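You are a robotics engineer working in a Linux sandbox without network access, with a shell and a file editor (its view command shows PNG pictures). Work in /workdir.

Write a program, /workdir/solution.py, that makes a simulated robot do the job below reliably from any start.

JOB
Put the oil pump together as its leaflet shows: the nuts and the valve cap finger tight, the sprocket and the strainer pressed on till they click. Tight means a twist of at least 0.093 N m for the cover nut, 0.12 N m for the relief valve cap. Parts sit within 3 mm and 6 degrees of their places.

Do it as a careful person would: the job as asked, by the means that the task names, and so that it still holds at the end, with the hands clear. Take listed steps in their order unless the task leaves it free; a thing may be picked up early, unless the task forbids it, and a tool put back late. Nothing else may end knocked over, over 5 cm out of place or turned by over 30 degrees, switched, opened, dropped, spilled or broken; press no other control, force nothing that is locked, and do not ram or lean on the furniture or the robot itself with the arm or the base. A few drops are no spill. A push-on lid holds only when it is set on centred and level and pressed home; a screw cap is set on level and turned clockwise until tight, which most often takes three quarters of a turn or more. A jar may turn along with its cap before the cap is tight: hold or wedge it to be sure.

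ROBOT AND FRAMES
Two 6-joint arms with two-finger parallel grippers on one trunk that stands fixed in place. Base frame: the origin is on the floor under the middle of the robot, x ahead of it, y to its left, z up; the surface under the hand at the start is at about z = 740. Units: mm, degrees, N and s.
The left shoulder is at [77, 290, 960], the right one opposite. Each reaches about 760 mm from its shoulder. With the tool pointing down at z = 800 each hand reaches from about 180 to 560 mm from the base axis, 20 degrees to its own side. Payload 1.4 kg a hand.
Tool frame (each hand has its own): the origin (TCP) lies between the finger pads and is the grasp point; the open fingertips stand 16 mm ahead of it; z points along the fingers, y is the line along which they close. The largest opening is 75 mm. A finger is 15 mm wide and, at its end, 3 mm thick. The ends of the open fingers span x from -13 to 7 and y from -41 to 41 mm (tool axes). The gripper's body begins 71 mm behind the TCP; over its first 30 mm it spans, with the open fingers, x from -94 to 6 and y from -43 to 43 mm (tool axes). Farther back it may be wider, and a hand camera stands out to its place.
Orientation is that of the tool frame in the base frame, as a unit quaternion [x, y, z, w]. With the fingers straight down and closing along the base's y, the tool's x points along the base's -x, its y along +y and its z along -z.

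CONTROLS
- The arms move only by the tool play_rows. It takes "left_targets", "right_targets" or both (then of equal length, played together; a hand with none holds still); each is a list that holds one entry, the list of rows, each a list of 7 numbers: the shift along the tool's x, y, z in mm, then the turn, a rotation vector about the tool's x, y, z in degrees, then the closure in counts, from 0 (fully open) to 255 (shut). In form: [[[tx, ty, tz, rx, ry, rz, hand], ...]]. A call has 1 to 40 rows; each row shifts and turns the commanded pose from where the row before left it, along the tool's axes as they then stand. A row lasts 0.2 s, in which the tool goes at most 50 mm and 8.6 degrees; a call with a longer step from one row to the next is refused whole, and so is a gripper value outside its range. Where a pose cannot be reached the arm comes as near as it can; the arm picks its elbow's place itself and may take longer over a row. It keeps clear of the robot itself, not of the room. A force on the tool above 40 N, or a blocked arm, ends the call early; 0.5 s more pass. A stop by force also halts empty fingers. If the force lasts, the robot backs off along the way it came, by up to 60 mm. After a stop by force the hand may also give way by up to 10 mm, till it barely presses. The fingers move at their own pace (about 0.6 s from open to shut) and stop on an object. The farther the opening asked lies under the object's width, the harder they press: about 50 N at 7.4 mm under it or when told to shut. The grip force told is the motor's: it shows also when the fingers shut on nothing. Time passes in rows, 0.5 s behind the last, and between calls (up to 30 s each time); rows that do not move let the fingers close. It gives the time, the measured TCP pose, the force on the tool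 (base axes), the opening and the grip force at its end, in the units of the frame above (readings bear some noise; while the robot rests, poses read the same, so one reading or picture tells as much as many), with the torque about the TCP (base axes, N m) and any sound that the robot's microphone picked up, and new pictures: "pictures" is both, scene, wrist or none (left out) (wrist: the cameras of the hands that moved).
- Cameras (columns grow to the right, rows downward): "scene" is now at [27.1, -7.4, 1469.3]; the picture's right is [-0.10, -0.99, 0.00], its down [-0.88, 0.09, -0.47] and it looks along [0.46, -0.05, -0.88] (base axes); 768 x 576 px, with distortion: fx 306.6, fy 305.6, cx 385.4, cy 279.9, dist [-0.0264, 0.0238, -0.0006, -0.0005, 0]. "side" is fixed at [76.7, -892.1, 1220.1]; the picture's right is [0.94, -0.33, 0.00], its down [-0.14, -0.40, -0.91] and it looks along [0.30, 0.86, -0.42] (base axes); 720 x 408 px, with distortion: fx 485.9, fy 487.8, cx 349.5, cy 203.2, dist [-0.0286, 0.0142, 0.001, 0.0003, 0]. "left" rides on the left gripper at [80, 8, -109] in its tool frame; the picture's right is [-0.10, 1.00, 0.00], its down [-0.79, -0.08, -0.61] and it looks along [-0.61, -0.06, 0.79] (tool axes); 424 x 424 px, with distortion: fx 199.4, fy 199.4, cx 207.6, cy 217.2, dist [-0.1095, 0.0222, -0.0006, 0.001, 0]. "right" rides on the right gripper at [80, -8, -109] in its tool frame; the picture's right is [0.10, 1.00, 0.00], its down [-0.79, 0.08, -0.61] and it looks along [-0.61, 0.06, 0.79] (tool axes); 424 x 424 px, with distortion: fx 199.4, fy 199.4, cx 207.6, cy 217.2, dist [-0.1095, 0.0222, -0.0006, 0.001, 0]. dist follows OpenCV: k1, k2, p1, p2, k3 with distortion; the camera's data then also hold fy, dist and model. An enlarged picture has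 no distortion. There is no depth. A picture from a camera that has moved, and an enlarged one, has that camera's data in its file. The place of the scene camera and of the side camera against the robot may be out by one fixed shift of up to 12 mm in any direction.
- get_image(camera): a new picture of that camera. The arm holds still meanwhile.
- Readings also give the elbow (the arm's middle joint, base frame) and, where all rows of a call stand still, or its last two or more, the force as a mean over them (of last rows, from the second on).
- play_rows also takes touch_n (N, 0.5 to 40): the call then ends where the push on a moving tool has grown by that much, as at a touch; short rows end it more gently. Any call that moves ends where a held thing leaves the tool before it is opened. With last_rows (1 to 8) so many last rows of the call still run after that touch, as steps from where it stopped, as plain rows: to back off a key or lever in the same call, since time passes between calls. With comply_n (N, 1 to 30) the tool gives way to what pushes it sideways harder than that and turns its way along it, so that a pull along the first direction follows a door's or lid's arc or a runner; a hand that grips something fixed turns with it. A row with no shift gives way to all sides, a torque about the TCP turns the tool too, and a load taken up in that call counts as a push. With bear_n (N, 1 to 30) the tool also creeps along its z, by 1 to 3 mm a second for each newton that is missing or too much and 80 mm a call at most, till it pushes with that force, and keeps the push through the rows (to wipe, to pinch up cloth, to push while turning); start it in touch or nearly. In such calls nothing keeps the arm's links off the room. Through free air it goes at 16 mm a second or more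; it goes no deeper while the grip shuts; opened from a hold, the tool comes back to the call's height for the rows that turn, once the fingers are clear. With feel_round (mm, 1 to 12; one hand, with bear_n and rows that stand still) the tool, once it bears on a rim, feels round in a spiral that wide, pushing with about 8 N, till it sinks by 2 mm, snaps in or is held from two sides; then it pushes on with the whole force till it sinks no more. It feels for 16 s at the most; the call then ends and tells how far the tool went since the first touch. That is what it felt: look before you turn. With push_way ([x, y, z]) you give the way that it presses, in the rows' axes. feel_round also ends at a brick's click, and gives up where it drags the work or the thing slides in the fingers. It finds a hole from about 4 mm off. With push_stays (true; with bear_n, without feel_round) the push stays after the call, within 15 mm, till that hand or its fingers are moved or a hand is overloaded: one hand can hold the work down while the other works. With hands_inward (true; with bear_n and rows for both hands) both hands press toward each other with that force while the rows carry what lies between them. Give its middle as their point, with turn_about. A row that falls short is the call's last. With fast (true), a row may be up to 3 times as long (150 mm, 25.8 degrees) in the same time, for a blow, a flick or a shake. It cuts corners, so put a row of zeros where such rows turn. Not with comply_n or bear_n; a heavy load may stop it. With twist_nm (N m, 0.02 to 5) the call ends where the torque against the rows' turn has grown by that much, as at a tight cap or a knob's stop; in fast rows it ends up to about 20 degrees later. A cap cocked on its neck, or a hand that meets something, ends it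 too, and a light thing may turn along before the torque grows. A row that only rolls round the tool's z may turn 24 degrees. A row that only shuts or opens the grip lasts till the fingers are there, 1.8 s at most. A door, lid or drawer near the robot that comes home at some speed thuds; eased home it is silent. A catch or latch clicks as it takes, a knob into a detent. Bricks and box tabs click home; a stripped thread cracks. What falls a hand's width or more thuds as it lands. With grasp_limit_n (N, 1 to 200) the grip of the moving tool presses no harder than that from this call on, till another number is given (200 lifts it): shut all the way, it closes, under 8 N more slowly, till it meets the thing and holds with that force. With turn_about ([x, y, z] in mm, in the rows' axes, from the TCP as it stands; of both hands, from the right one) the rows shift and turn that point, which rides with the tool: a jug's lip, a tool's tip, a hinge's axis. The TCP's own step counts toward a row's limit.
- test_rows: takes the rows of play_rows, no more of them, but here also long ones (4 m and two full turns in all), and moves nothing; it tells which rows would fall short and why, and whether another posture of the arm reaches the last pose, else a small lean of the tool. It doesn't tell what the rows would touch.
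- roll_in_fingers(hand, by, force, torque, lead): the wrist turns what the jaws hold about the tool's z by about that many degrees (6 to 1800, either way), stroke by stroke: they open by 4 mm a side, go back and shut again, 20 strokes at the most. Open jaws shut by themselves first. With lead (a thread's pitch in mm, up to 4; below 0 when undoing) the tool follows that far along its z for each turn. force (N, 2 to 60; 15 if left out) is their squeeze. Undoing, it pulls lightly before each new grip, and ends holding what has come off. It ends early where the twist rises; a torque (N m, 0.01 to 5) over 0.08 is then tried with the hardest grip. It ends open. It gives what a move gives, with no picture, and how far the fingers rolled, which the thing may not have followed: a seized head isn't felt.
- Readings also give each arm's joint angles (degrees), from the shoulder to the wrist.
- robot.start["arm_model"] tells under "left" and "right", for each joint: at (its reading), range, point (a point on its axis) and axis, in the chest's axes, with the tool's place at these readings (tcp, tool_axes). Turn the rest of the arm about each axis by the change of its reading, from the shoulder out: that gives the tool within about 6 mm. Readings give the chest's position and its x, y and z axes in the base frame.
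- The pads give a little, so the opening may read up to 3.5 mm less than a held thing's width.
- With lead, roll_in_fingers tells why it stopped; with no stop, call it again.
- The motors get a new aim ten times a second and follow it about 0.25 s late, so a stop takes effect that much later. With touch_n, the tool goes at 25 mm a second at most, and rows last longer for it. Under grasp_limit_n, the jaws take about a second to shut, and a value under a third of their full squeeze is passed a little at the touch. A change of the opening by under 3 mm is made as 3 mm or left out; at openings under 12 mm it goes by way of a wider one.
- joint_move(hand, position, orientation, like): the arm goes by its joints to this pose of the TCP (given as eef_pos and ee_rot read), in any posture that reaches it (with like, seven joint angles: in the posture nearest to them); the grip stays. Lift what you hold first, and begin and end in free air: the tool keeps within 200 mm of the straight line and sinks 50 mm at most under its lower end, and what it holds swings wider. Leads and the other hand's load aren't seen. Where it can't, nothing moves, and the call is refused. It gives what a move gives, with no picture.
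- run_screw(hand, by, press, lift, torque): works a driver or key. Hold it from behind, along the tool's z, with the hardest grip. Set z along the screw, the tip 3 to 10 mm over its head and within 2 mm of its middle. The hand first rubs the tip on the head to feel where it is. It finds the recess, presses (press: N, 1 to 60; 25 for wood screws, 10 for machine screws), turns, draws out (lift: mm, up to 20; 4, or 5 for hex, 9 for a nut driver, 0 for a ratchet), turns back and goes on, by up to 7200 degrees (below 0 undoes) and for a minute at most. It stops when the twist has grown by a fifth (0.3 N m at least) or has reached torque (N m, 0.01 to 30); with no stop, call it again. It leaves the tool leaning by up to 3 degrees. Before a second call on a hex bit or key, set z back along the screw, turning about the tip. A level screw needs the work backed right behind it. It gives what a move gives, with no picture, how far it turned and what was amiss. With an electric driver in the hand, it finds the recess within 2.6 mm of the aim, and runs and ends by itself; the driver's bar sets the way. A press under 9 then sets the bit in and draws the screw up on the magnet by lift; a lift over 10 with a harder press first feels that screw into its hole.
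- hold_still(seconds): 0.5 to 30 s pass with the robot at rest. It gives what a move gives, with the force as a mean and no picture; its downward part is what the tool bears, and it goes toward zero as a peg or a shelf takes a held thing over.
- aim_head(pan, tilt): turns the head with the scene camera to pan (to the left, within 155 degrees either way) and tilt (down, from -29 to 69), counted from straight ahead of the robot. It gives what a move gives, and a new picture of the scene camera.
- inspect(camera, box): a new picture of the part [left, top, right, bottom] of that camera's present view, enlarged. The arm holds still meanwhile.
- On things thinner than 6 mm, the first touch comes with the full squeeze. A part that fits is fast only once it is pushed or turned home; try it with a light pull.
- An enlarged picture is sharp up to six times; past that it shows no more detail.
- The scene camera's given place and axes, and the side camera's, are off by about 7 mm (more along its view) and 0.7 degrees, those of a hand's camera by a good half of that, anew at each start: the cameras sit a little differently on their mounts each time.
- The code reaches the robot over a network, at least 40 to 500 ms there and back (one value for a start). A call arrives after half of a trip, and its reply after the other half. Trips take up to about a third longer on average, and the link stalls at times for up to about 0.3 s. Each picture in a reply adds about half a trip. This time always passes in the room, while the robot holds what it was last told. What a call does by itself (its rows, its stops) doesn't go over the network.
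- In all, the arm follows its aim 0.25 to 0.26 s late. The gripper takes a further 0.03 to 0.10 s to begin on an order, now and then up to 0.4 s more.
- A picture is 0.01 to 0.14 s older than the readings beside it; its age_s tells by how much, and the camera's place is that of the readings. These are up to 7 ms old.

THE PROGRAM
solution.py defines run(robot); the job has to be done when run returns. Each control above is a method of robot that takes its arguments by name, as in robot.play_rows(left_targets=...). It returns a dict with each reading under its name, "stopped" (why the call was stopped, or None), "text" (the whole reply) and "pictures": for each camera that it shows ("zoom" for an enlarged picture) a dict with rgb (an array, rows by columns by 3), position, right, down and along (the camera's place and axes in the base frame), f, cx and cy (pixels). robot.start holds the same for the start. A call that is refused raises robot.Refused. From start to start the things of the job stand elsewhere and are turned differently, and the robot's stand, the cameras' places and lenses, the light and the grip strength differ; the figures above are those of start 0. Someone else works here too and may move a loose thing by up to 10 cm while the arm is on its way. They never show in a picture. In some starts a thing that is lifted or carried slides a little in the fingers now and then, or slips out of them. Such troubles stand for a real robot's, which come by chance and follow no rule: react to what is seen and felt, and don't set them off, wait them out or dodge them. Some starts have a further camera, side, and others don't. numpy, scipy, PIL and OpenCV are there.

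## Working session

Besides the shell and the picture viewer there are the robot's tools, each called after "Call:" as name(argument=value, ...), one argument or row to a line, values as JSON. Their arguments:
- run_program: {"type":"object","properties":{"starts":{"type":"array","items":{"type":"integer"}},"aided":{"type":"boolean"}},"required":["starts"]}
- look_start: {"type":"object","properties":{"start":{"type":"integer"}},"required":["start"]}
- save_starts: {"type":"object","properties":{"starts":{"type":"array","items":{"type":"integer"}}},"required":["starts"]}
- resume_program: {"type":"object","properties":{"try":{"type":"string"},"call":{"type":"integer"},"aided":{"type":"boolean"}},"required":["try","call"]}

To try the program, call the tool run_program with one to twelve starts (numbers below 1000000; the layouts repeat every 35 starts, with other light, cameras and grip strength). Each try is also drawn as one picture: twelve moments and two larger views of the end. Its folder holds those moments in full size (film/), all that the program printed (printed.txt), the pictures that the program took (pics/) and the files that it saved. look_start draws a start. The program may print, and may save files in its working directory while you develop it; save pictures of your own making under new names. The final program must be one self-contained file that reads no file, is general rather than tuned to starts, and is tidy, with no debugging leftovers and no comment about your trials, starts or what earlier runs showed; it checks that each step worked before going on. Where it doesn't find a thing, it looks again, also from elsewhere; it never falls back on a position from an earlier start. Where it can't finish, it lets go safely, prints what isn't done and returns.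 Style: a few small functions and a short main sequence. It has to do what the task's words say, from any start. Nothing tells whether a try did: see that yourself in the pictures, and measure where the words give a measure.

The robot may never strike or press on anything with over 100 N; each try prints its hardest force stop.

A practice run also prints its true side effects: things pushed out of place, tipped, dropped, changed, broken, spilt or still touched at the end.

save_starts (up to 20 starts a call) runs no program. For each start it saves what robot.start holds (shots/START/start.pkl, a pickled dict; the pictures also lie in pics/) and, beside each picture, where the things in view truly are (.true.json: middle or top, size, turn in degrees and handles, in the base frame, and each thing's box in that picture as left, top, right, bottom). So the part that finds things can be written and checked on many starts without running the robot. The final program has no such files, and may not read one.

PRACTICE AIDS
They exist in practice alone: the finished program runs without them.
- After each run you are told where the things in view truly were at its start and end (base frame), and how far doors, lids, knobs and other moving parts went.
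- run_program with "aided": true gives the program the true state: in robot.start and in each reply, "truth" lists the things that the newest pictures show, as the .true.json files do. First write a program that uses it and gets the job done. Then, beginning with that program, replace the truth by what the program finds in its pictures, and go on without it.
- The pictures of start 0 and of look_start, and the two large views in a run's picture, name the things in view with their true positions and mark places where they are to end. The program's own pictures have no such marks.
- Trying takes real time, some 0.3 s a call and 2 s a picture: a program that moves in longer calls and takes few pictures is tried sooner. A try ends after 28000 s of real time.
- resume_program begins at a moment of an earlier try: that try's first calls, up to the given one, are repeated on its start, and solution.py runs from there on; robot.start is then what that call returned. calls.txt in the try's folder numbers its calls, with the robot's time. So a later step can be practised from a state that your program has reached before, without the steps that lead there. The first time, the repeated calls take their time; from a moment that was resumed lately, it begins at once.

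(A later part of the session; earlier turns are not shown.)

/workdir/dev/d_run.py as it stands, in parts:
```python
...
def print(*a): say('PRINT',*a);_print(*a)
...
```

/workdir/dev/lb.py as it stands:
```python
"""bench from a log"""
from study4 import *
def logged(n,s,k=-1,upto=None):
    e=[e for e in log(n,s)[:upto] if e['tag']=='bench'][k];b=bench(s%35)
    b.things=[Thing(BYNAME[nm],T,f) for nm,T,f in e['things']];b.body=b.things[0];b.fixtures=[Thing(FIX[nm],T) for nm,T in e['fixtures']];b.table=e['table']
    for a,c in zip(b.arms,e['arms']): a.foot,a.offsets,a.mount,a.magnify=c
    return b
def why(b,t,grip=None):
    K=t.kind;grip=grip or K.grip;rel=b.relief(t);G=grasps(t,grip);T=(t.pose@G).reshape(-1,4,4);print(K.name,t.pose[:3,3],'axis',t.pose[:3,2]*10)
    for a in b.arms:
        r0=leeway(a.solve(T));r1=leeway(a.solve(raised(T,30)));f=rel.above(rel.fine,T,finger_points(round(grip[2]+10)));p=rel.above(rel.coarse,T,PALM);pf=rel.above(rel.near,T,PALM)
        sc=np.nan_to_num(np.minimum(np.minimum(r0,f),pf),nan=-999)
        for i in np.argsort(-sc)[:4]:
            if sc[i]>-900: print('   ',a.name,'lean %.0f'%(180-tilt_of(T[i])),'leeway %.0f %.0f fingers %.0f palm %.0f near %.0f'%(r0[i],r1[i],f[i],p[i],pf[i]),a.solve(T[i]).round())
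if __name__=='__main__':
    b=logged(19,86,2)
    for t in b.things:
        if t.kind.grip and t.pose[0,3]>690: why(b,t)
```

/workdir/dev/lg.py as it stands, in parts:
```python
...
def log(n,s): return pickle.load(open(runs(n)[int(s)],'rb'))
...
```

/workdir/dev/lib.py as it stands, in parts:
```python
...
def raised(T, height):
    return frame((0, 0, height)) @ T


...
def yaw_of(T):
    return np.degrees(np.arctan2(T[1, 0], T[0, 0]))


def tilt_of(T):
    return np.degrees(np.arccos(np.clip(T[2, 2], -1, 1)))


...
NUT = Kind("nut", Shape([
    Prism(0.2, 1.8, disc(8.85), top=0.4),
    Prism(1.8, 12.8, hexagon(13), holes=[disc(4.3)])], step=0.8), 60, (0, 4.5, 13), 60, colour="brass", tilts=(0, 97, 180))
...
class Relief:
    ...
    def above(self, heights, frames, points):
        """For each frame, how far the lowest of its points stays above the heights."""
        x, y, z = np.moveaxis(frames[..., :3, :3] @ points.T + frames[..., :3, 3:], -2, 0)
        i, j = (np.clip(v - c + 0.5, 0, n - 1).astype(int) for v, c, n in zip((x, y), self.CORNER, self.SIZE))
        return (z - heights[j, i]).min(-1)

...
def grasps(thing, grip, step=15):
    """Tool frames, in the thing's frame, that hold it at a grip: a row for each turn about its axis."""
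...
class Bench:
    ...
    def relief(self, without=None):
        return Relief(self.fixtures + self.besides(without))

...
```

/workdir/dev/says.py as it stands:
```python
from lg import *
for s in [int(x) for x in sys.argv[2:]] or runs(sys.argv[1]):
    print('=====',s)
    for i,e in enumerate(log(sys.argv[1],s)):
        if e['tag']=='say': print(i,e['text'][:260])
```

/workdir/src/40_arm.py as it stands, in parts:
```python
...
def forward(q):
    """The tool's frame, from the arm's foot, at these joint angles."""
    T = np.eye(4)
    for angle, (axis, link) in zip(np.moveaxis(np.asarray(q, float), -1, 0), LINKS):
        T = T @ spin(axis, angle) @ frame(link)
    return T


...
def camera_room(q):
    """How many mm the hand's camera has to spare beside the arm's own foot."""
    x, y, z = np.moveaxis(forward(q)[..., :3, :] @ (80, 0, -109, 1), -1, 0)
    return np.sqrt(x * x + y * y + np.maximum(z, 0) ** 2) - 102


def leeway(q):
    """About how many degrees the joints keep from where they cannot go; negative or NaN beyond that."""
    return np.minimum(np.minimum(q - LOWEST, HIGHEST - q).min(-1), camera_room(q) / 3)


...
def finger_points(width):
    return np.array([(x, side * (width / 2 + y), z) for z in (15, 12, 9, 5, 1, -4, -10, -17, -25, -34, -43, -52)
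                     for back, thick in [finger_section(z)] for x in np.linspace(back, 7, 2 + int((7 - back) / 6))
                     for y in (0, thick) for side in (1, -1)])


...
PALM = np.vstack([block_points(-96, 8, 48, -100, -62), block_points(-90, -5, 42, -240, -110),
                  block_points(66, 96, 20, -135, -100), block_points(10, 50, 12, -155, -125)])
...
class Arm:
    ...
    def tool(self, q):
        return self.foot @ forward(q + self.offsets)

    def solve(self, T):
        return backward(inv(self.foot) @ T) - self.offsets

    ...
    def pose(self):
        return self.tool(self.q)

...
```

Call:
run_program(
  starts=[191,226,261,147,182,145,140,143,150,153,160,166],
  aided=true,
)

```text
start 191: the program ran to its end; ended at 860 s after 441 calls; force stops 0; side effects: none; picture: runs/028_start191/film.png
truly, at the start (base frame, mm): oil pump body middle [514.0, -159.0, 776.0], turned -4.0 degrees; drive gear middle [521.0, -19.0, 782.0], turned -15.0 degrees; idler gear middle [723.0, 96.0, 753.0], turned 5.0 degrees; pump cover middle [475.0, 242.0, 755.0], turned -31.0 degrees; relief plunger middle [508.0, -482.0, 751.0], turned 165.0 degrees; relief spring middle [704.0, -167.0, 754.0], turned -102.0 degrees; cover nut middle [639.0, -61.0, 746.0], turned -9.0 degrees; cover nut middle [732.0, -287.0, 746.0], turned -127.0 degrees; cover nut middle [492.0, -304.0, 746.0], turned 171.0 degrees; drive sprocket middle [429.0, 25.0, 750.0], turned 2.0 degrees; relief valve cap middle [570.0, -356.0, 749.0], turned -45.0 degrees; pickup strainer middle [408.0, -343.0, 757.0], turned -126.0 degrees; brake pad box right front ear middle [26.0, -667.0, 741.0], turned to -0.0 degrees (shut 90.0, open 0.0); brake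 pad box inner wall middle [74.0, -780.0, 741.0], turned to 0.0 degrees (shut 90.0, open 0.0); brake pad box wall top middle [49.0, -780.0, 741.0], turned to -0.0 degrees (shut 90.0, open 0.0); valve board middle [627.0, -370.0, 752.0], turned -90.0 degrees
truly, at the end (base frame, mm): oil pump body middle [514.0, -159.0, 776.0], turned -4.0 degrees; drive gear middle [498.0, -158.0, 798.0], turned -28.0 degrees; idler gear middle [723.0, 96.0, 753.0], turned 5.0 degrees; pump cover middle [475.0, 242.0, 755.0], turned -31.0 degrees; relief plunger middle [508.0, -482.0, 751.0], turned 165.0 degrees; relief spring middle [704.0, -167.0, 754.0], turned -102.0 degrees; cover nut middle [639.0, -61.0, 746.0], turned -9.0 degrees; cover nut middle [732.0, -287.0, 746.0], turned -127.0 degrees; cover nut middle [492.0, -304.0, 746.0], turned 171.0 degrees; drive sprocket middle [429.0, 25.0, 750.0], turned 2.0 degrees; relief valve cap middle [570.0, -356.0, 749.0], turned -45.0 degrees; pickup strainer middle [408.0, -343.0, 757.0], turned -126.0 degrees; brake pad box right front ear middle [26.0, -667.0, 741.0], turned to -0.0 degrees (shut 90.0, open 0.0)
truly, parts that move: brake pad box right front ear turns from 90 (shut) to 0 (open) degrees: -0 at the start, -0 to -0 on the way, -0 at the end; brake pad box inner wall turns from 90 (shut) to 0 (open) degrees: 0 at the start, 0 to 0 on the way, 0 at the end; brake pad box wall top turns from 90 (shut) to 0 (open) degrees: -0 at the start, -0 to -0 on the way, -0 at the end; brake pad box right side turns from 90 (shut) to 0 (open) degrees: 0 at the start, 0 to 0 on the way, 0 at the end; brake pad box right back ear turns from 90 (shut) to 0 (open) degrees: 0 at the start, 0 to 0 on the way, 0 at the end
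Attempt 1 at the idler gear: the fingers missed the idler gear.
Attempt 2 at the idler gear: the fingers missed the idler gear.
Attempt 3 at the idler gear: something is in the way of the left hand.
Attempt 4 at the idler gear: something is in the way of the left hand.
Attempt 5 at the idler gear: the fingers missed the idler gear.
Attempt 6 at the idler gear: the fingers missed the idler gear.
Attempt 7 at the idler gear: something is in the way of the left hand.
Attempt 8 at the idler gear: the fingers missed the idler gear.
Not done: idler gear, cover, nut, nut, nut, plunger, spring, valve cap, sprocket, strainer.
END 11 parts, worst 406.2 mm pump cover; tilts [('pickup strainer', 74)]
MB 236 cpu 190 calls 297 looks 49

start 226: the program ran to its end; ended at 828 s after 418 calls; force stops 0; side effects: none; picture: runs/028_start226/film.png
truly, at the start (base frame, mm): oil pump body middle [514.0, -159.0, 776.0], turned -4.0 degrees; drive gear middle [521.0, -19.0, 782.0], turned -15.0 degrees; idler gear middle [723.0, 96.0, 753.0], turned 5.0 degrees; pump cover middle [475.0, 242.0, 755.0], turned -31.0 degrees; relief plunger middle [508.0, -482.0, 751.0], turned 165.0 degrees; relief spring middle [704.0, -167.0, 754.0], turned -102.0 degrees; cover nut middle [639.0, -61.0, 746.0], turned -9.0 degrees; cover nut middle [732.0, -287.0, 746.0], turned -127.0 degrees; cover nut middle [492.0, -304.0, 746.0], turned 171.0 degrees; drive sprocket middle [429.0, 25.0, 750.0], turned 2.0 degrees; relief valve cap middle [570.0, -356.0, 749.0], turned -45.0 degrees; pickup strainer middle [408.0, -343.0, 757.0], turned -126.0 degrees; brake pad box right front ear middle [26.0, -667.0, 741.0], turned to -0.0 degrees (shut 90.0, open 0.0); brake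 pad box inner wall middle [74.0, -780.0, 741.0], turned to 0.0 degrees (shut 90.0, open 0.0); brake pad box wall top middle [49.0, -780.0, 741.0], turned to -0.0 degrees (shut 90.0, open 0.0); valve board middle [627.0, -370.0, 752.0], turned -90.0 degrees
truly, at the end (base frame, mm): oil pump body middle [514.0, -159.0, 776.0], turned -4.0 degrees; drive gear middle [498.0, -158.0, 798.0], turned -28.0 degrees; idler gear middle [723.0, 96.0, 753.0], turned 5.0 degrees; pump cover middle [475.0, 242.0, 755.0], turned -31.0 degrees; relief plunger middle [508.0, -482.0, 751.0], turned 165.0 degrees; relief spring middle [704.0, -167.0, 754.0], turned -102.0 degrees; cover nut middle [639.0, -61.0, 746.0], turned -9.0 degrees; cover nut middle [732.0, -287.0, 746.0], turned -127.0 degrees; cover nut middle [492.0, -304.0, 746.0], turned 171.0 degrees; drive sprocket middle [429.0, 25.0, 750.0], turned 2.0 degrees; relief valve cap middle [570.0, -356.0, 749.0], turned -45.0 degrees; pickup strainer middle [408.0, -343.0, 757.0], turned -126.0 degrees; brake pad box right front ear middle [26.0, -667.0, 741.0], turned to -0.0 degrees (shut 90.0, open 0.0)
truly, parts that move: brake pad box right front ear turns from 90 (shut) to 0 (open) degrees: -0 at the start, -0 to -0 on the way, -0 at the end; brake pad box inner wall turns from 90 (shut) to 0 (open) degrees: 0 at the start, 0 to 0 on the way, 0 at the end; brake pad box wall top turns from 90 (shut) to 0 (open) degrees: -0 at the start, -0 to -0 on the way, -0 at the end; brake pad box right side turns from 90 (shut) to 0 (open) degrees: 0 at the start, 0 to 0 on the way, 0 at the end; brake pad box right back ear turns from 90 (shut) to 0 (open) degrees: 0 at the start, 0 to 0 on the way, 0 at the end
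Attempt 1 at the idler gear: something is in the way of the left hand.
Attempt 2 at the idler gear: something is in the way of the left hand.
Attempt 3 at the idler gear: the fingers missed the idler gear.
Attempt 4 at the idler gear: the fingers missed the idler gear.
Attempt 5 at the idler gear: the fingers missed the idler gear.
Attempt 6 at the idler gear: the fingers missed the idler gear.
Attempt 7 at the idler gear: the fingers missed the idler gear.
Attempt 8 at the idler gear: something is in the way of the left hand.
Not done: idler gear, cover, nut, nut, nut, plunger, spring, valve cap, sprocket, strainer.
END 11 parts, worst 406.2 mm pump cover; tilts [('pickup strainer', 74)]
MB 240 cpu 216 calls 272 looks 51

start 261: the program ran to its end; ended at 638 s after 339 calls; force stops 0; side effects: none; picture: runs/028_start261/film.png
truly, at the start (base frame, mm): oil pump body middle [514.0, -159.0, 776.0], turned -4.0 degrees; drive gear middle [521.0, -19.0, 782.0], turned -15.0 degrees; idler gear middle [723.0, 96.0, 753.0], turned 5.0 degrees; pump cover middle [475.0, 242.0, 755.0], turned -31.0 degrees; relief plunger middle [508.0, -482.0, 751.0], turned 165.0 degrees; relief spring middle [704.0, -167.0, 754.0], turned -102.0 degrees; cover nut middle [639.0, -61.0, 746.0], turned -9.0 degrees; cover nut middle [732.0, -287.0, 746.0], turned -127.0 degrees; cover nut middle [492.0, -304.0, 746.0], turned 171.0 degrees; drive sprocket middle [429.0, 25.0, 750.0], turned 2.0 degrees; relief valve cap middle [570.0, -356.0, 749.0], turned -45.0 degrees; pickup strainer middle [408.0, -343.0, 757.0], turned -126.0 degrees; brake pad box right front ear middle [26.0, -667.0, 741.0], turned to -0.0 degrees (shut 90.0, open 0.0); gear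 board middle [637.0, 210.0, 749.0], turned -90.0 degrees; brake pad box inner wall middle [74.0, -780.0, 741.0], turned to 0.0 degrees (shut 90.0, open 0.0); brake pad box wall top middle [49.0, -780.0, 741.0], turned to -0.0 degrees (shut 90.0, open 0.0)
truly, at the end (base frame, mm): oil pump body middle [514.0, -159.0, 776.0], turned -4.0 degrees; drive gear middle [498.0, -158.0, 798.0], turned -28.0 degrees; idler gear middle [728.0, 95.0, 753.0], turned -7.0 degrees; pump cover middle [475.0, 242.0, 755.0], turned -31.0 degrees; relief plunger middle [508.0, -482.0, 751.0], turned 165.0 degrees; relief spring middle [704.0, -167.0, 754.0], turned -102.0 degrees; cover nut middle [639.0, -61.0, 746.0], turned -9.0 degrees; cover nut middle [732.0, -287.0, 746.0], turned -127.0 degrees; cover nut middle [492.0, -304.0, 746.0], turned 171.0 degrees; drive sprocket middle [429.0, 25.0, 750.0], turned 2.0 degrees; relief valve cap middle [570.0, -356.0, 749.0], turned -45.0 degrees; pickup strainer middle [408.0, -343.0, 757.0], turned -126.0 degrees; brake pad box right front ear middle [26.0, -667.0, 741.0], turned to -0.0 degrees (shut 90.0, open 0.0)
truly, parts that move: brake pad box right front ear turns from 90 (shut) to 0 (open) degrees: -0 at the start, -0 to -0 on the way, -0 at the end; brake pad box inner wall turns from 90 (shut) to 0 (open) degrees: 0 at the start, 0 to 0 on the way, 0 at the end; brake pad box wall top turns from 90 (shut) to 0 (open) degrees: -0 at the start, -0 to -0 on the way, -0 at the end; brake pad box right side turns from 90 (shut) to 0 (open) degrees: 0 at the start, 0 to 0 on the way, 0 at the end
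Attempt 1 at the idler gear: the fingers missed the idler gear.
Attempt 2 at the idler gear: the fingers missed the idler gear.
Attempt 3 at the idler gear: the fingers missed the idler gear.
Attempt 4 at the idler gear: the fingers missed the idler gear.
Attempt 5 at the idler gear: no way was found to bring the idler gear to its place.
Attempt 6 at the idler gear: no way was found to bring the idler gear to its place.
Attempt 7 at the idler gear: no way was found to bring the idler gear to its place.
Attempt 8 at the idler gear: no way was found to bring the idler gear to its place.
Not done: idler gear, cover, nut, nut, nut, plunger, spring, valve cap, sprocket, strainer.
END 11 parts, worst 406.2 mm pump cover; tilts [('pickup strainer', 74)]
MB 244 cpu 171 calls 199 looks 45

start 147: the program ran to its end; ended at 1885 s after 968 calls; force stops 0; side effects: none; picture: runs/028_start147/film.png
truly, at the start (base frame, mm): oil pump body middle [513.0, -39.0, 776.0], turned 16.0 degrees; drive gear middle [707.0, 286.0, 782.0], turned 169.0 degrees; idler gear middle [541.0, 365.0, 753.0], turned -164.0 degrees; pump cover middle [417.0, 217.0, 755.0], turned 103.0 degrees; relief plunger middle [434.0, -436.0, 751.0], turned -93.0 degrees; relief spring middle [309.0, -424.0, 754.0], turned 131.0 degrees; cover nut middle [438.0, -379.0, 746.0], turned -41.0 degrees; cover nut middle [336.0, -388.0, 746.0], turned 111.0 degrees; cover nut middle [505.0, -497.0, 746.0], turned 59.0 degrees; drive sprocket middle [320.0, -3.0, 750.0], turned 125.0 degrees; relief valve cap middle [465.0, -203.0, 749.0], turned 96.0 degrees; pickup strainer middle [628.0, -323.0, 757.0], turned -40.0 degrees; gear board middle [537.0, 210.0, 749.0], turned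 -90.0 degrees; valve board middle [521.0, -326.0, 752.0], turned -86.0 degrees
truly, at the end (base frame, mm): oil pump body middle [513.0, -39.0, 776.0], turned 16.0 degrees; drive gear middle [498.0, -44.0, 798.0], turned 122.0 degrees; idler gear middle [529.0, -35.0, 779.0], turned 157.0 degrees; pump cover middle [513.0, -40.0, 807.0], turned 16.0 degrees; relief plunger middle [604.0, -14.0, 767.0], turned 10.0 degrees; relief spring middle [605.0, -13.0, 792.0], turned -104.0 degrees; cover nut middle [559.0, -26.0, 806.0], turned -43.0 degrees; cover nut middle [461.0, -23.0, 806.0], turned 147.0 degrees; cover nut middle [477.0, -81.0, 806.0], turned 75.0 degrees; drive sprocket middle [498.0, -44.0, 833.0], turned -74.0 degrees; relief valve cap middle [604.0, -13.0, 816.0], turned -173.0 degrees; pickup strainer middle [425.0, -65.0, 806.0], turned 115.0 degrees; valve board middle [521.0, -326.0, 752.0], turned -86.0 degrees
The oil pump is assembled.
END 11 parts, worst 1.6 mm relief spring; tilts []
MB 305 cpu 82 calls 756 looks 201

start 182: the program ran to its end; ended at 1749 s after 975 calls; force stops 0; side effects: none; picture: runs/028_start182/film.png
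truly, at the start (base frame, mm): oil pump body middle [513.0, -39.0, 776.0], turned 16.0 degrees; drive gear middle [707.0, 286.0, 782.0], turned 169.0 degrees; idler gear middle [541.0, 365.0, 753.0], turned -164.0 degrees; pump cover middle [417.0, 217.0, 755.0], turned 103.0 degrees; relief plunger middle [434.0, -436.0, 751.0], turned -93.0 degrees; relief spring middle [309.0, -424.0, 754.0], turned 131.0 degrees; cover nut middle [438.0, -379.0, 746.0], turned -41.0 degrees; cover nut middle [336.0, -388.0, 746.0], turned 111.0 degrees; cover nut middle [505.0, -497.0, 746.0], turned 59.0 degrees; drive sprocket middle [320.0, -3.0, 750.0], turned 125.0 degrees; relief valve cap middle [465.0, -203.0, 749.0], turned 96.0 degrees; pickup strainer middle [628.0, -323.0, 757.0], turned -40.0 degrees; gear board middle [537.0, 210.0, 749.0], turned -90.0 degrees; valve board middle [521.0, -326.0, 752.0], turned -86.0 degrees
truly, at the end (base frame, mm): oil pump body middle [513.0, -39.0, 776.0], turned 16.0 degrees; drive gear middle [498.0, -44.0, 798.0], turned 133.0 degrees; idler gear middle [529.0, -35.0, 779.0], turned 147.0 degrees; pump cover middle [513.0, -40.0, 807.0], turned 16.0 degrees; relief plunger middle [604.0, -13.0, 767.0], turned -99.0 degrees; relief spring middle [604.0, -13.0, 792.0], turned -111.0 degrees; cover nut middle [558.0, -26.0, 806.0], turned -51.0 degrees; cover nut middle [461.0, -23.0, 806.0], turned 149.0 degrees; cover nut middle [477.0, -81.0, 806.0], turned 76.0 degrees; drive sprocket middle [498.0, -44.0, 833.0], turned -73.0 degrees; relief valve cap middle [604.0, -13.0, 816.0], turned -172.0 degrees; pickup strainer middle [425.0, -65.0, 806.0], turned 115.0 degrees; valve board middle [521.0, -326.0, 752.0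], turned -86.0 degrees
truly, parts that move: brake pad box right front ear turns from 90 (shut) to 0 (open) degrees: -0 at the start, -0 to -0 on the way, -0 at the end
The oil pump is assembled.
END 11 parts, worst 1.0 mm pump cover; tilts []
MB 305 cpu 100 calls 763 looks 201

start 145: the program ran to its end; ended at 1622 s after 845 calls; force stops 0; side effects: none; picture: runs/028_start145/film.png
truly, at the start (base frame, mm): oil pump body middle [453.0, 38.0, 776.0], turned -11.0 degrees; drive gear middle [375.0, 432.0, 782.0], turned -75.0 degrees; idler gear middle [521.0, 393.0, 753.0], turned 174.0 degrees; pump cover middle [315.0, 307.0, 755.0], turned -101.0 degrees; relief plunger middle [296.0, -132.0, 751.0], turned -136.0 degrees; relief spring middle [408.0, -101.0, 754.0], turned -168.0 degrees; cover nut middle [246.0, -212.0, 746.0], turned -11.0 degrees; cover nut middle [398.0, -168.0, 746.0], turned 100.0 degrees; cover nut middle [405.0, -217.0, 746.0], turned 14.0 degrees; drive sprocket middle [441.0, 201.0, 750.0], turned 81.0 degrees; relief valve cap middle [557.0, -237.0, 749.0], turned -45.0 degrees; pickup strainer middle [326.0, -204.0, 757.0], turned 149.0 degrees; gear board middle [495.0, 266.0, 749.0], turned -70.0 degrees; valve board middle [477.0, -270.0, 752.0], turned -90.0 degrees
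truly, at the end (base frame, mm): oil pump body middle [453.0, 38.0, 776.0], turned -11.0 degrees; drive gear middle [437.0, 41.0, 798.0], turned -106.0 degrees; idler gear middle [469.0, 35.0, 779.0], turned 151.0 degrees; pump cover middle [453.0, 37.0, 807.0], turned -11.0 degrees; relief plunger middle [545.0, 19.0, 767.0], turned -109.0 degrees; relief spring middle [545.0, 21.0, 792.0], turned -146.0 degrees; cover nut middle [402.0, 17.0, 806.0], turned -51.0 degrees; cover nut middle [499.0, 29.0, 806.0], turned 139.0 degrees; cover nut middle [414.0, 76.0, 806.0], turned 40.0 degrees; drive sprocket middle [437.0, 41.0, 833.0], turned -136.0 degrees; relief valve cap middle [545.0, 20.0, 816.0], turned 9.0 degrees; pickup strainer middle [363.0, 56.0, 806.0], turned -73.0 degrees; valve board middle [477.0, -270.0, 752.0], turned -90.0 degrees; brake pad box right front ear middle [-124.0, -567.0, 741.0], turned to -0.0 degrees (shut 90.0, open 0.0)
truly, parts that move: brake pad box right front ear turns from 90 (shut) to 0 (open) degrees: -0 at the start, -0 to -0 on the way, -0 at the end; brake pad box inner wall turns from 90 (shut) to 0 (open) degrees: 0 at the start, 0 to 0 on the way, 0 at the end; brake pad box wall top turns from 90 (shut) to 0 (open) degrees: -0 at the start, -0 to -0 on the way, -0 at the end; brake pad box front wall turns from 90 (shut) to 0 (open) degrees: -0 at the start, -0 to -0 on the way, -0 at the end
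The oil pump is assembled.
END 11 parts, worst 1.1 mm relief plunger; tilts []
MB 305 cpu 71 calls 651 looks 183

start 140: the program ran to its end; ended at 1613 s after 896 calls; force stops 0; side effects: none; picture: runs/028_start140/film.png
truly, at the start (base frame, mm): oil pump body middle [487.0, -41.0, 776.0], turned -34.0 degrees; drive gear middle [630.0, 237.0, 782.0], turned 123.0 degrees; idler gear middle [416.0, 391.0, 753.0], turned -116.0 degrees; pump cover middle [265.0, 141.0, 755.0], turned 175.0 degrees; relief plunger middle [500.0, -483.0, 751.0], turned -18.0 degrees; relief spring middle [326.0, -28.0, 754.0], turned 151.0 degrees; cover nut middle [305.0, -247.0, 746.0], turned 133.0 degrees; cover nut middle [379.0, -333.0, 746.0], turned 5.0 degrees; cover nut middle [420.0, -456.0, 746.0], turned 2.0 degrees; drive sprocket middle [359.0, 264.0, 750.0], turned -179.0 degrees; relief valve cap middle [314.0, -443.0, 749.0], turned 179.0 degrees; pickup strainer middle [577.0, -209.0, 757.0], turned 86.0 degrees; gear board middle [487.0, 260.0, 749.0], turned -90.0 degrees; valve board middle [477.0, -320.0, 752.0], turned -90.0 degrees
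truly, at the end (base frame, mm): oil pump body middle [487.0, -41.0, 776.0], turned -34.0 degrees; drive gear middle [474.0, -32.0, 798.0], turned 91.0 degrees; idler gear middle [500.0, -50.0, 779.0], turned 135.0 degrees; pump cover middle [487.0, -42.0, 807.0], turned -34.0 degrees; relief plunger middle [566.0, -93.0, 767.0], turned 38.0 degrees; relief spring middle [566.0, -93.0, 792.0], turned 177.0 degrees; cover nut middle [526.0, -67.0, 806.0], turned 75.0 degrees; cover nut middle [466.0, 9.0, 806.0], turned 29.0 degrees; cover nut middle [432.0, -40.0, 806.0], turned 85.0 degrees; drive sprocket middle [474.0, -32.0, 833.0], turned -48.0 degrees; relief valve cap middle [565.0, -93.0, 816.0], turned -52.0 degrees; pickup strainer middle [411.0, 10.0, 806.0], turned 169.0 degrees; valve board middle [477.0, -320.0, 752.0], turned -90.0 degrees; gear board middle [487.0, 260.0, 749.0], turned -90.0 degrees
truly, parts that move: brake pad box right front ear turns from 90 (shut) to 0 (open) degrees: -0 at the start, -0 to -0 on the way, -0 at the end; brake pad box inner wall turns from 90 (shut) to 0 (open) degrees: 0 at the start, 0 to 0 on the way, 0 at the end; brake pad box wall top turns from 90 (shut) to 0 (open) degrees: -0 at the start, -0 to -0 on the way, -0 at the end; brake pad box right side turns from 90 (shut) to 0 (open) degrees: 0 at the start, 0 to 0 on the way, 0 at the end; brake pad box front wall turns from 90 (shut) to 0 (open) degrees: -0 at the start, -0 to -0 on the way, -0 at the end
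Attempt 1 at the strainer: the strainer is not where it was.
The oil pump is assembled.
END 11 parts, worst 1.2 mm relief spring; tilts []
MB 309 cpu 103 calls 688 looks 185

start 143: the program ran to its end; ended at 1693 s after 855 calls; force stops 0; side effects: none; picture: runs/028_start143/film.png
truly, at the start (base frame, mm): oil pump body middle [289.0, 322.0, 776.0], turned -78.0 degrees; drive gear middle [301.0, -21.0, 782.0], turned -26.0 degrees; idler gear middle [417.0, 57.0, 753.0], turned -99.0 degrees; pump cover middle [254.0, 98.0, 755.0], turned -72.0 degrees; relief plunger middle [319.0, -389.0, 751.0], turned 2.0 degrees; relief spring middle [333.0, -357.0, 754.0], turned -179.0 degrees; cover nut middle [458.0, 61.0, 746.0], turned -131.0 degrees; cover nut middle [314.0, -462.0, 746.0], turned 24.0 degrees; cover nut middle [215.0, -193.0, 746.0], turned 167.0 degrees; drive sprocket middle [528.0, 348.0, 750.0], turned -57.0 degrees; relief valve cap middle [257.0, -107.0, 749.0], turned 175.0 degrees; pickup strainer middle [302.0, -269.0, 757.0], turned 162.0 degrees; valve board middle [427.0, -270.0, 752.0], turned -90.0 degrees; gear board middle [437.0, 310.0, 749.0], turned -90.0 degrees
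truly, at the end (base frame, mm): oil pump body middle [289.0, 322.0, 776.0], turned -78.0 degrees; drive gear middle [285.0, 338.0, 798.0], turned -133.0 degrees; idler gear middle [292.0, 306.0, 779.0], turned -45.0 degrees; pump cover middle [289.0, 323.0, 807.0], turned -78.0 degrees; relief plunger middle [309.0, 230.0, 767.0], turned 17.0 degrees; relief spring middle [309.0, 232.0, 792.0], turned 179.0 degrees; cover nut middle [299.0, 276.0, 806.0], turned -74.0 degrees; cover nut middle [249.0, 361.0, 806.0], turned -26.0 degrees; cover nut middle [308.0, 374.0, 806.0], turned -106.0 degrees; drive sprocket middle [285.0, 338.0, 833.0], turned 123.0 degrees; relief valve cap middle [309.0, 231.0, 816.0], turned -116.0 degrees; pickup strainer middle [269.0, 412.0, 806.0], turned -47.0 degrees; valve board middle [427.0, -270.0, 752.0], turned -90.0 degrees; gear board middle [437.0, 310.0, 749.0], turned -90.0 degrees
truly, parts that move: brake pad box inner wall turns from 90 (shut) to 0 (open) degrees: 0 at the start, 0 to 0 on the way, 0 at the end
Attempt 1 at the spring: the right arm cannot reach that far.
The oil pump is assembled.
END 11 parts, worst 2.0 mm relief spring; tilts []
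MB 332 cpu 112 calls 647 looks 185

start 150: the program ran to its end; ended at 1701 s after 1055 calls; force stops 0; side effects: none; picture: runs/028_start150/film.png
truly, at the start (base frame, mm): oil pump body middle [536.0, -79.0, 776.0], turned 0.0 degrees; drive gear middle [673.0, 479.0, 782.0], turned 14.0 degrees; idler gear middle [547.0, 118.0, 753.0], turned -132.0 degrees; pump cover middle [431.0, 133.0, 755.0], turned 85.0 degrees; relief plunger middle [686.0, -192.0, 751.0], turned -112.0 degrees; relief spring middle [426.0, -171.0, 754.0], turned -130.0 degrees; cover nut middle [366.0, -55.0, 746.0], turned -155.0 degrees; cover nut middle [608.0, -428.0, 746.0], turned 96.0 degrees; cover nut middle [415.0, -235.0, 746.0], turned -117.0 degrees; drive sprocket middle [418.0, 385.0, 750.0], turned -22.0 degrees; relief valve cap middle [508.0, -236.0, 749.0], turned 57.0 degrees; pickup strainer middle [450.0, -310.0, 757.0], turned -49.0 degrees; gear board middle [587.0, 310.0, 749.0], turned -90.0 degrees; valve board middle [577.0, -270.0, 752.0], turned -90.0 degrees; brake pad box right front ear middle [-23.0, -567.0, 741.0], turned to -0.0 degrees (shut 90.0, open 0.0); brake pad box inner wall middle [24.0, -680.0, 741.0], turned to 0.0 degrees (shut 90.0, open 0.0)
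truly, at the end (base frame, mm): oil pump body middle [536.0, -79.0, 776.0], turned 0.0 degrees; drive gear middle [520.0, -79.0, 798.0], turned -35.0 degrees; idler gear middle [552.0, -79.0, 779.0], turned -168.0 degrees; pump cover middle [537.0, -79.0, 807.0], turned 0.0 degrees; relief plunger middle [630.0, -79.0, 767.0], turned -102.0 degrees; relief spring middle [631.0, -79.0, 792.0], turned -67.0 degrees; cover nut middle [583.0, -79.0, 806.0], turned -108.0 degrees; cover nut middle [490.0, -109.0, 806.0], turned 129.0 degrees; cover nut middle [490.0, -49.0, 806.0], turned -37.0 degrees; drive sprocket middle [520.0, -79.0, 833.0], turned -17.0 degrees; relief valve cap middle [630.0, -79.0, 816.0], turned 119.0 degrees; pickup strainer middle [444.0, -79.0, 806.0], turned -102.0 degrees; brake pad box right front ear middle [-23.0, -567.0, 741.0], turned to -0.0 degrees (shut 90.0, open 0.0); brake pad box inner wall middle [24.0, -680.0, 741.0], turned to 0.0 degrees (shut 90.0, open 0.0); brake pad box wall top middle [-1.0, -680.0, 741.0], turned to -0.0 degrees (shut 90.0, open 0.0); brake pad box right side middle [-121.0, -567.0, 741.0], turned to 0.0 degrees (shut 90.0, open 0.0)
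truly, parts that move: brake pad box right front ear turns from 90 (shut) to 0 (open) degrees: -0 at the start, -0 to -0 on the way, -0 at the end; brake pad box inner wall turns from 90 (shut) to 0 (open) degrees: 0 at the start, 0 to 0 on the way, 0 at the end; brake pad box wall top turns from 90 (shut) to 0 (open) degrees: -0 at the start, -0 to -0 on the way, -0 at the end; brake pad box right side turns from 90 (shut) to 0 (open) degrees: 0 at the start, 0 to 0 on the way, 0 at the end
The oil pump is assembled.
END 11 parts, worst 1.0 mm relief spring; tilts []
MB 308 cpu 77 calls 837 looks 207

start 153: the program ran to its end; ended at 1534 s after 729 calls; force stops 0; side effects: none; picture: runs/028_start153/film.png
truly, at the start (base frame, mm): oil pump body middle [340.0, 59.0, 776.0], turned 44.0 degrees; drive gear middle [563.0, 297.0, 782.0], turned -161.0 degrees; idler gear middle [380.0, 231.0, 753.0], turned 4.0 degrees; pump cover middle [330.0, 397.0, 755.0], turned 41.0 degrees; relief plunger middle [275.0, -320.0, 751.0], turned 95.0 degrees; relief spring middle [575.0, 118.0, 754.0], turned 1.0 degrees; cover nut middle [528.0, -46.0, 746.0], turned 23.0 degrees; cover nut middle [564.0, -123.0, 746.0], turned 64.0 degrees; cover nut middle [370.0, -149.0, 746.0], turned 126.0 degrees; drive sprocket middle [457.0, 250.0, 761.0], turned 83.0 degrees; relief valve cap middle [579.0, 81.0, 749.0], turned -72.0 degrees; pickup strainer middle [440.0, -339.0, 757.0], turned -148.0 degrees; gear board middle [466.0, 376.0, 749.0], turned -89.0 degrees; valve board middle [464.0, -214.0, 752.0], turned -75.0 degrees
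truly, at the end (base frame, mm): oil pump body middle [340.0, 59.0, 776.0], turned 44.0 degrees; drive gear middle [328.0, 48.0, 798.0], turned -5.0 degrees; idler gear middle [351.0, 70.0, 779.0], turned -20.0 degrees; pump cover middle [340.0, 58.0, 807.0], turned 44.0 degrees; relief plunger middle [408.0, 124.0, 767.0], turned -122.0 degrees; relief spring middle [407.0, 124.0, 792.0], turned 21.0 degrees; cover nut middle [286.0, 49.0, 806.0], turned 45.0 degrees; cover nut middle [327.0, 6.0, 806.0], turned 104.0 degrees; cover nut middle [374.0, 91.0, 806.0], turned -135.0 degrees; drive sprocket middle [328.0, 48.0, 833.0], turned 45.0 degrees; relief valve cap middle [408.0, 124.0, 816.0], turned -46.0 degrees; pickup strainer middle [273.0, -4.0, 806.0], turned -59.0 degrees; gear board middle [466.0, 376.0, 749.0], turned -89.0 degrees; brake pad box right front ear middle [-124.0, -517.0, 741.0], turned to -0.0 degrees (shut 90.0, open 0.0); valve board middle [464.0, -214.0, 752.0], turned -75.0 degrees; brake pad box inner wall middle [-76.0, -630.0, 741.0], turned to 0.0 degrees (shut 90.0, open 0.0)
truly, parts that move: brake pad box right front ear turns from 90 (shut) to 0 (open) degrees: -0 at the start, -0 to -0 on the way, -0 at the end; brake pad box inner wall turns from 90 (shut) to 0 (open) degrees: 0 at the start, 0 to 0 on the way, 0 at the end
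The oil pump is assembled.
END 11 parts, worst 1.2 mm pickup strainer; tilts []
MB 316 cpu 74 calls 553 looks 165

start 160: the program ran to its end; ended at 1826 s after 828 calls; force stops 0; side effects: none; picture: runs/028_start160/film.png
truly, at the start (base frame, mm): oil pump body middle [457.0, -142.0, 776.0], turned -178.0 degrees; drive gear middle [595.0, 1.0, 782.0], turned 156.0 degrees; idler gear middle [515.0, -5.0, 753.0], turned 99.0 degrees; pump cover middle [428.0, 200.0, 755.0], turned 55.0 degrees; relief plunger middle [410.0, -429.0, 751.0], turned 2.0 degrees; relief spring middle [524.0, -311.0, 754.0], turned -167.0 degrees; cover nut middle [440.0, -296.0, 746.0], turned 177.0 degrees; cover nut middle [648.0, -122.0, 746.0], turned 145.0 degrees; cover nut middle [409.0, -332.0, 746.0], turned 141.0 degrees; drive sprocket middle [642.0, 277.0, 750.0], turned 117.0 degrees; relief valve cap middle [634.0, -263.0, 749.0], turned 155.0 degrees; pickup strainer middle [480.0, -386.0, 757.0], turned 170.0 degrees; gear board middle [585.0, 215.0, 749.0], turned -73.0 degrees; valve board middle [577.0, -370.0, 752.0], turned -90.0 degrees; brake pad box right front ear middle [-24.0, -667.0, 741.0], turned to -0.0 degrees (shut 90.0, open 0.0)
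truly, at the end (base frame, mm): oil pump body middle [457.0, -142.0, 776.0], turned -178.0 degrees; drive gear middle [473.0, -141.0, 798.0], turned 103.0 degrees; idler gear middle [441.0, -142.0, 779.0], turned -168.0 degrees; pump cover middle [458.0, -141.0, 807.0], turned -178.0 degrees; relief plunger middle [363.0, -144.0, 767.0], turned 62.0 degrees; relief spring middle [364.0, -144.0, 792.0], turned 33.0 degrees; cover nut middle [410.0, -143.0, 806.0], turned 176.0 degrees; cover nut middle [504.0, -170.0, 806.0], turned 134.0 degrees; cover nut middle [502.0, -110.0, 806.0], turned 131.0 degrees; drive sprocket middle [473.0, -141.0, 833.0], turned 73.0 degrees; relief valve cap middle [363.0, -144.0, 816.0], turned -128.0 degrees; pickup strainer middle [549.0, -139.0, 806.0], turned 122.0 degrees; brake pad box right front ear middle [-24.0, -667.0, 741.0], turned to -0.0 degrees (shut 90.0, open 0.0)
truly, parts that move: brake pad box right front ear turns from 90 (shut) to 0 (open) degrees: -0 at the start, -0 to -0 on the way, -0 at the end; brake pad box right side turns from 90 (shut) to 0 (open) degrees: 0 at the start, 0 to 0 on the way, 0 at the end
Attempt 1 at the idler gear: the right arm did not arrive: stopped in row 5 (right hand): the held thing left the tool; the commanded pose is now the measured one.
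Attempt 1 at the cover: the left arm did not arrive: stopped in row 11 (left hand): the held thing left the tool; the commanded pose is now the measured one.
Attempt 1 at the valve cap: the valve cap is not where it was.
The oil pump is assembled.
END 11 parts, worst 1.6 mm relief spring; tilts [('idler gear', 180)]
MB 327 cpu 155 calls 608 looks 173

start 166: the program ran to its end; ended at 1198 s after 570 calls; force stops 0; side effects: none; picture: runs/028_start166/film.png
truly, at the start (base frame, mm): oil pump body middle [348.0, -318.0, 776.0], turned -47.0 degrees; drive gear middle [413.0, -89.0, 782.0], turned -10.0 degrees; idler gear middle [412.0, -203.0, 753.0], turned 35.0 degrees; pump cover middle [553.0, -56.0, 755.0], turned -103.0 degrees; relief plunger middle [252.0, -425.0, 751.0], turned -92.0 degrees; relief spring middle [167.0, -776.0, 754.0], turned -128.0 degrees; cover nut middle [209.0, -475.0, 746.0], turned 49.0 degrees; cover nut middle [184.0, -394.0, 746.0], turned -150.0 degrees; cover nut middle [61.0, -729.0, 746.0], turned 86.0 degrees; drive sprocket middle [486.0, -453.0, 750.0], turned -80.0 degrees; relief valve cap middle [95.0, -484.0, 749.0], turned 128.0 degrees; pickup strainer middle [298.0, -464.0, 757.0], turned 124.0 degrees; valve board middle [182.0, -634.0, 752.0], turned -135.0 degrees; oil pump leaflet middle [537.0, -653.0, 873.0], turned -137.0 degrees; gear board middle [599.0, -231.0, 749.0], turned -135.0 degrees
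truly, at the end (base frame, mm): oil pump body middle [348.0, -318.0, 776.0], turned -47.0 degrees; drive gear middle [338.0, -306.0, 798.0], turned -36.0 degrees; idler gear middle [359.0, -330.0, 779.0], turned -126.0 degrees; pump cover middle [349.0, -318.0, 807.0], turned -47.0 degrees; relief plunger middle [252.0, -425.0, 751.0], turned -92.0 degrees; relief spring middle [167.0, -776.0, 754.0], turned -128.0 degrees; cover nut middle [380.0, -352.0, 806.0], turned 102.0 degrees; cover nut middle [184.0, -394.0, 746.0], turned -150.0 degrees; cover nut middle [61.0, -729.0, 746.0], turned 86.0 degrees; drive sprocket middle [486.0, -453.0, 750.0], turned -80.0 degrees; relief valve cap middle [95.0, -484.0, 749.0], turned 128.0 degrees; pickup strainer middle [298.0, -464.0, 757.0], turned 124.0 degrees; valve board middle [182.0, -634.0, 752.0], turned -135.0 degrees
Attempt 1 at the nut: no way was found to bring the nut to its place.
Attempt 2 at the nut: no way was found to bring the nut to its place.
Attempt 3 at the nut: no way was found to bring the nut to its place.
Attempt 4 at the nut: no way was found to bring the nut to its place.
Attempt 5 at the nut: no way was found to bring the nut to its place.
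Attempt 6 at the nut: no way was found to bring the nut to its place.
Attempt 7 at the nut: no way was found to bring the nut to its place.
Attempt 8 at the nut: no way was found to bring the nut to its place.
Not done: nut, nut, plunger, spring, valve cap, sprocket, strainer.
END 11 parts, worst 488.0 mm cover nut; tilts [('pickup strainer', 74)]
MB 307 cpu 153 calls 339 looks 136
```

```bash
cd /workdir/dev; export OPENBLAS_NUM_THREADS=1; python3 says.py 28 166 | cut -c1-190 | grep -v "moved by\|stroke\|seen" | head -40; echo; for s in 61 131; do python3 says.py 22 $s | grep "plan nut\|cal" | cut -c1-190; done
```

```text
===== 166
10 survey 7 parts ['strainer 75']
29 left cal [1.  1.1 1.4 0.7 1.2 0.8 2.7 0.5] foot [1.4 2.8 1. ] off [1.1 0.3 0.4 2.6 2.1 0.5] mag 1.0149
49 right cal [0.8 1.9 0.7 1.3 1.1 1.4 1.1 0.8] foot [-4.7  3.4  0.9] off [ 0.2  0.5  0.7 -0.5  1.1 -0.5] mag 0.9898
51 >> drive gear t 140.5
54   recognised drive gear 1.37 [405.2 -85.8 739.2] tilt 0 low 739.2
57 plan drive gear right final=True grip 65 tilt 0>0 cost 1.1 lean 0>0 q [ 37.  40.  88.  52.  -2. -73.] [  7.  12. 126.  42.  -1. -78.] 0.0s
83   fed [-0.5 -0.6  3.9] over 6: at [-14.9   0.5  13.6] tilt 0.5 yaw 56 F [-0.2, 1.0, 9.4] Mz -0.03 w 11.2 lag 9.7  
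90 >> idler gear t 184.8
94   recognised idler gear 1.41 [ 405.5 -201.6  740.1] tilt 0 low 740.0
97 plan idler gear right final=True grip 13 tilt 0>0 cost 0.8 lean 0>0 q [ 21.  39. 103.  38.  -1. -59.] [-14.  22. 121.  38.  -1.  67.] 0.0s
122   fed [-0.3 -0.2  0.7] over 0: at [15.6  0.4 40.4] tilt 0.1 yaw -78 F [0.3, -0.3, -0.4] Mz -0.02 w 38.9 lag -0.5  
129 >> cover t 229.2
133   recognised cover 1.79 [547.2 -52.1 741.3] tilt 0 low 743.0
136 plan cover right final=True grip 19 tilt 0>0 cost 3.6 lean 24>24 q [28. 63. 55. 38.  3. 11.] [ -8.   9. 131.  36. -25. -80.] 0.0s
165   fed [-0.7  0.5  5.3] over 6: at [-0.1  2.9 50.9] tilt 0.4 yaw -0 F [-2.2, -0.8, 10.9] Mz 0.19 w 26.6 lag 9.9  
172 >> nut t 281.6
176   recognised nut 1.44 [ 199.6 -473.8  740.3] tilt 0 low 740.5
179 plan nut right final=True grip 4.5 tilt 0>0 cost 1.4 lean 8>8 q [-62.  26. 131.  29.  -5.  39.] [-13.  36.  95.  57.  -3.  15.] 0.0s
203   fed [0.3 0.  7.3] over 6: at [46.5 -0.1 67.7] tilt 0.1 yaw -160 F [1.4, 0.1, 5.5] Mz 0.03 w 11.9 lag 10.6  
205   started [0.6 0.5 7. ]: at [46.4  0.3 67.4] tilt 0.5 yaw 101 F [-0.7, -1.9, 8.0] Mz 0.0 w 11.9 lag 12.3  
318 >> nut t 521.1
340   recognised nut 1.68 [ 173.6 -391.9  739.9] tilt 0 low 740.1
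343   recognised nut 1.51 [ 174.1 -391.6  741.3] tilt 0 low 741.5
348   recognised nut 1.67 [ 174.7 -391.   741.4] tilt 0 low 741.6
351 PRINT Attempt 1 at the nut: no way was found to bring the nut to its place.
362 survey 7 parts ['strainer 75']
363 >> nut t 605.3
378   recognised nut 1.63 [ 174.3 -393.2  740.2] tilt 0 low 740.4
381   recognised nut 1.54 [ 174.2 -392.1  741.3] tilt 0 low 741.5
387   recognised nut 1.68 [ 175.9 -390.8  741.7] tilt 0 low 741.9
390 PRINT Attempt 2 at the nut: no way was found to bring the nut to its place.
401 survey 7 parts ['strainer 75']
402 >> nut t 701.3
416   recognised nut 1.61 [ 174.2 -393.5  740. ] tilt 0 low 740.2
419   recognised nut 1.66 [ 174.8 -390.9  741.3] tilt 0 low 741.5
424   recognised nut 1.58 [ 174.8 -390.9  741.5] tilt 0 low 741.7
427 PRINT Attempt 3 at the nut: no way was found to bring the nut to its place.
438 survey 7 parts ['strainer 74']
439 >> nut t 778.5

29 left cal [1.8 1.4 0.4 0.9 0.7 1.8 0.8 0.1] foot [25.7 -1.6 -0.4] off [1.1 1.3 0.2 2.5 2.1 0.3] mag 1.0096
49 right cal [1.5 0.7 0.5 0.9 1.9 0.9 0.7 1.1] foot [19.4 -4.1  1.3] off [ 0.6  0.5  1.  -0.8  1.1  0.4] mag 0.9894
180 plan nut right final=True grip 4.5 tilt 0>0 cost 4.8 lean 0>0 q [-40.  18. 143.  19.  -1. -75.] [ -7.  29. 104.  47.  -1. -20.] 0.0s
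337 plan nut right final=True grip 4.5 tilt 0>0 cost 10.9 lean 8>8 q [-27.  17. 147.  23.   3. -26.] [ 21.  15. 127.  39.   7. -82.] 0.0s
517 plan nut right final=True grip 4.5 tilt 0>0 cost 1.3 lean 0>0 q [-85.  49.  85.  46.  -0. -81.] [ -5.  12. 128.  40.  -1.  18.] 0.0s
29 left cal [1.1 0.8 1.4 0.4 0.7 0.6 3.1 0.3] foot [12.   8.6 -0.7] off [ 0.5  1.1 -0.2  3.   1.8  0.4] mag 1.0075
49 right cal [1.2 0.8 1.2 1.7 1.2 0.7 1.6 1.4] foot [-1.7  6.5 -2.9] off [-0.   0.7 -0.2  0.4  1.   0. ] mag 0.9932
179 plan nut right final=True grip 4.5 tilt 0>0 cost 1.0 lean 0>0 q [-41.  19. 140.  21.  -0. -57.] [ -7.  28. 105.  47.  -1. -20.] 0.0s
347 plan nut right final=True grip 4.5 tilt 0>0 cost 15.5 lean 8>8 q [-27.  17. 147.  23.   3. -26.] [ 21.  14. 128.  39.   7. -82.] 0.1s
537 plan nut right final=True grip 4.5 tilt 0>0 cost 1.3 lean 0>0 q [-85.  48.  86.  45.  -0. -81.] [  9.   2. 140.  38.  -1. -94.] 0.0s
```

```bash
cd /workdir/dev; export OPENBLAS_NUM_THREADS=1; python3 - <<'E'
from lb import *
L=log(28,166)
b=logged(28,166,-1,351)
for t in b.things: print(t.kind.name,t.pose[:3,3].round(),round(yaw_of(t.pose)),t.fitted)
t=[t for t in b.things if t.kind is NUT and not t.fitted][0]
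K=t.kind;rel=b.relief(t);G=grasps(t,K.grip);T=(t.pose@G).reshape(-1,4,4);a=b.arms[1]
r0=leeway(a.solve(T));r1=leeway(a.solve(raised(T,30)));f=rel.above(rel.fine,T,finger_points(23));p=rel.above(rel.coarse,T,PALM);pf=rel.above(rel.near,T,PALM)
ok=np.minimum(r0,r1)>0
for i in np.nonzero(ok)[0][np.argsort(-pf[ok])][:14]: print('lean %.0f'%(180-tilt_of(T[i])),'leeway %.0f %.0f fingers %.0f palm %.0f near %.0f'%(r0[i],r1[i],f[i],p[i],pf[i]),a.solve(T[i]).round())
print()
ok=(pf>0)&(f>0)
for i in np.nonzero(ok)[0][np.argsort(-np.nan_to_num(r0[ok],nan=-99))][:8]: print('lean %.0f'%(180-tilt_of(T[i])),'leeway %.0f %.0f fingers %.0f palm %.0f near %.0f'%(r0[i],r1[i],f[i],p[i],pf[i]),a.solve(T[i]).round(), camera_room(a.solve(T[i])).round())
for a in b.arms:
    q=np.array([[0,20,110,50,0,0],[20,30,100,40,0,40.]]);print((a.tool(q)-a.stand@forward(q))[:,:3,3])
E
ls ../runs/028_start166/film
```

```text
pump body [ 341. -317.  740.] -47 False
gear board [ 592. -230.  740.] 45 False
valve board [ 243. -565.  740.] 45 False
cover [ 342. -316.  792.] -47 True
plunger [ 245. -424.  740.] -1 False
sprocket [ 479. -451.  740.] 0 False
strainer [ 316. -442.  747.] 45 False
drive gear [ 330. -305.  755.] 9 True
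idler gear [ 352. -328.  766.] -126 True
nut [ 373. -350.  801.] -48 True
nut [ 175. -391.  741.] 0 False
lean 16 leeway 7 7 fingers -103 palm -5 near 24 [-24.  24. 140.  30.   6. -23.]
lean 8 leeway 3 3 fingers -104 palm -28 near 18 [-27.  17. 147.  23.   3. -26.]
lean 24 leeway 11 11 fingers -101 palm -21 near 14 [-22.  32. 133.  38.   8. -20.]
lean 16 leeway 10 10 fingers -104 palm -29 near 13 [-19.  22. 143.  28.   8. -32.]
lean 16 leeway 4 4 fingers -104 palm -29 near 6 [-30.  25. 138.  32.   3. -14.]
lean 24 leeway 13 12 fingers -104 palm -29 near -4 [-16.  30. 137.  34.  11. -28.]
lean 24 leeway 10 10 fingers -104 palm -10 near -10 [-29.  33. 131.  40.   5. -12.]
lean 31 leeway 15 15 fingers -100 palm -35 near -19 [-21.  38. 127.  44.  10. -17.]
lean 31 leeway 15 15 fingers -103 palm -24 near -24 [-28.  40. 124.  47.   6. -10.]
lean 8 leeway 8 8 fingers -105 palm -28 near -28 [-23.  15. 150.  21.   4. -37.]
lean 0 leeway 0 0 fingers -106 palm -29 near -29 [-30.  10. 154.  16.  -1. -30.]
lean 0 leeway 7 7 fingers -106 palm -29 near -29 [-27.   9. 155.  16.  -1. -42.]
lean 0 leeway 8 11 fingers -106 palm -29 near -29 [-23.   5. 160.  15.  -1. -67.]
lean 0 leeway 1 1 fingers -106 palm -29 near -29 [-47.  10. 154.  16.  -1.  29.]

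[[-11.4   4.5   3.7]
 [-11.3   1.7   3. ]]
[[-6.5  1.  -0.9]
 [-5.9  0.4 -1.6]]
00_0s.png
01_72s.png
02_121s.png
03_199s.png
04_311s.png
05_491s.png
06_628s.png
07_770s.png
08_903s.png
09_1022s.png
10_1114s.png
11_1198s.png
```

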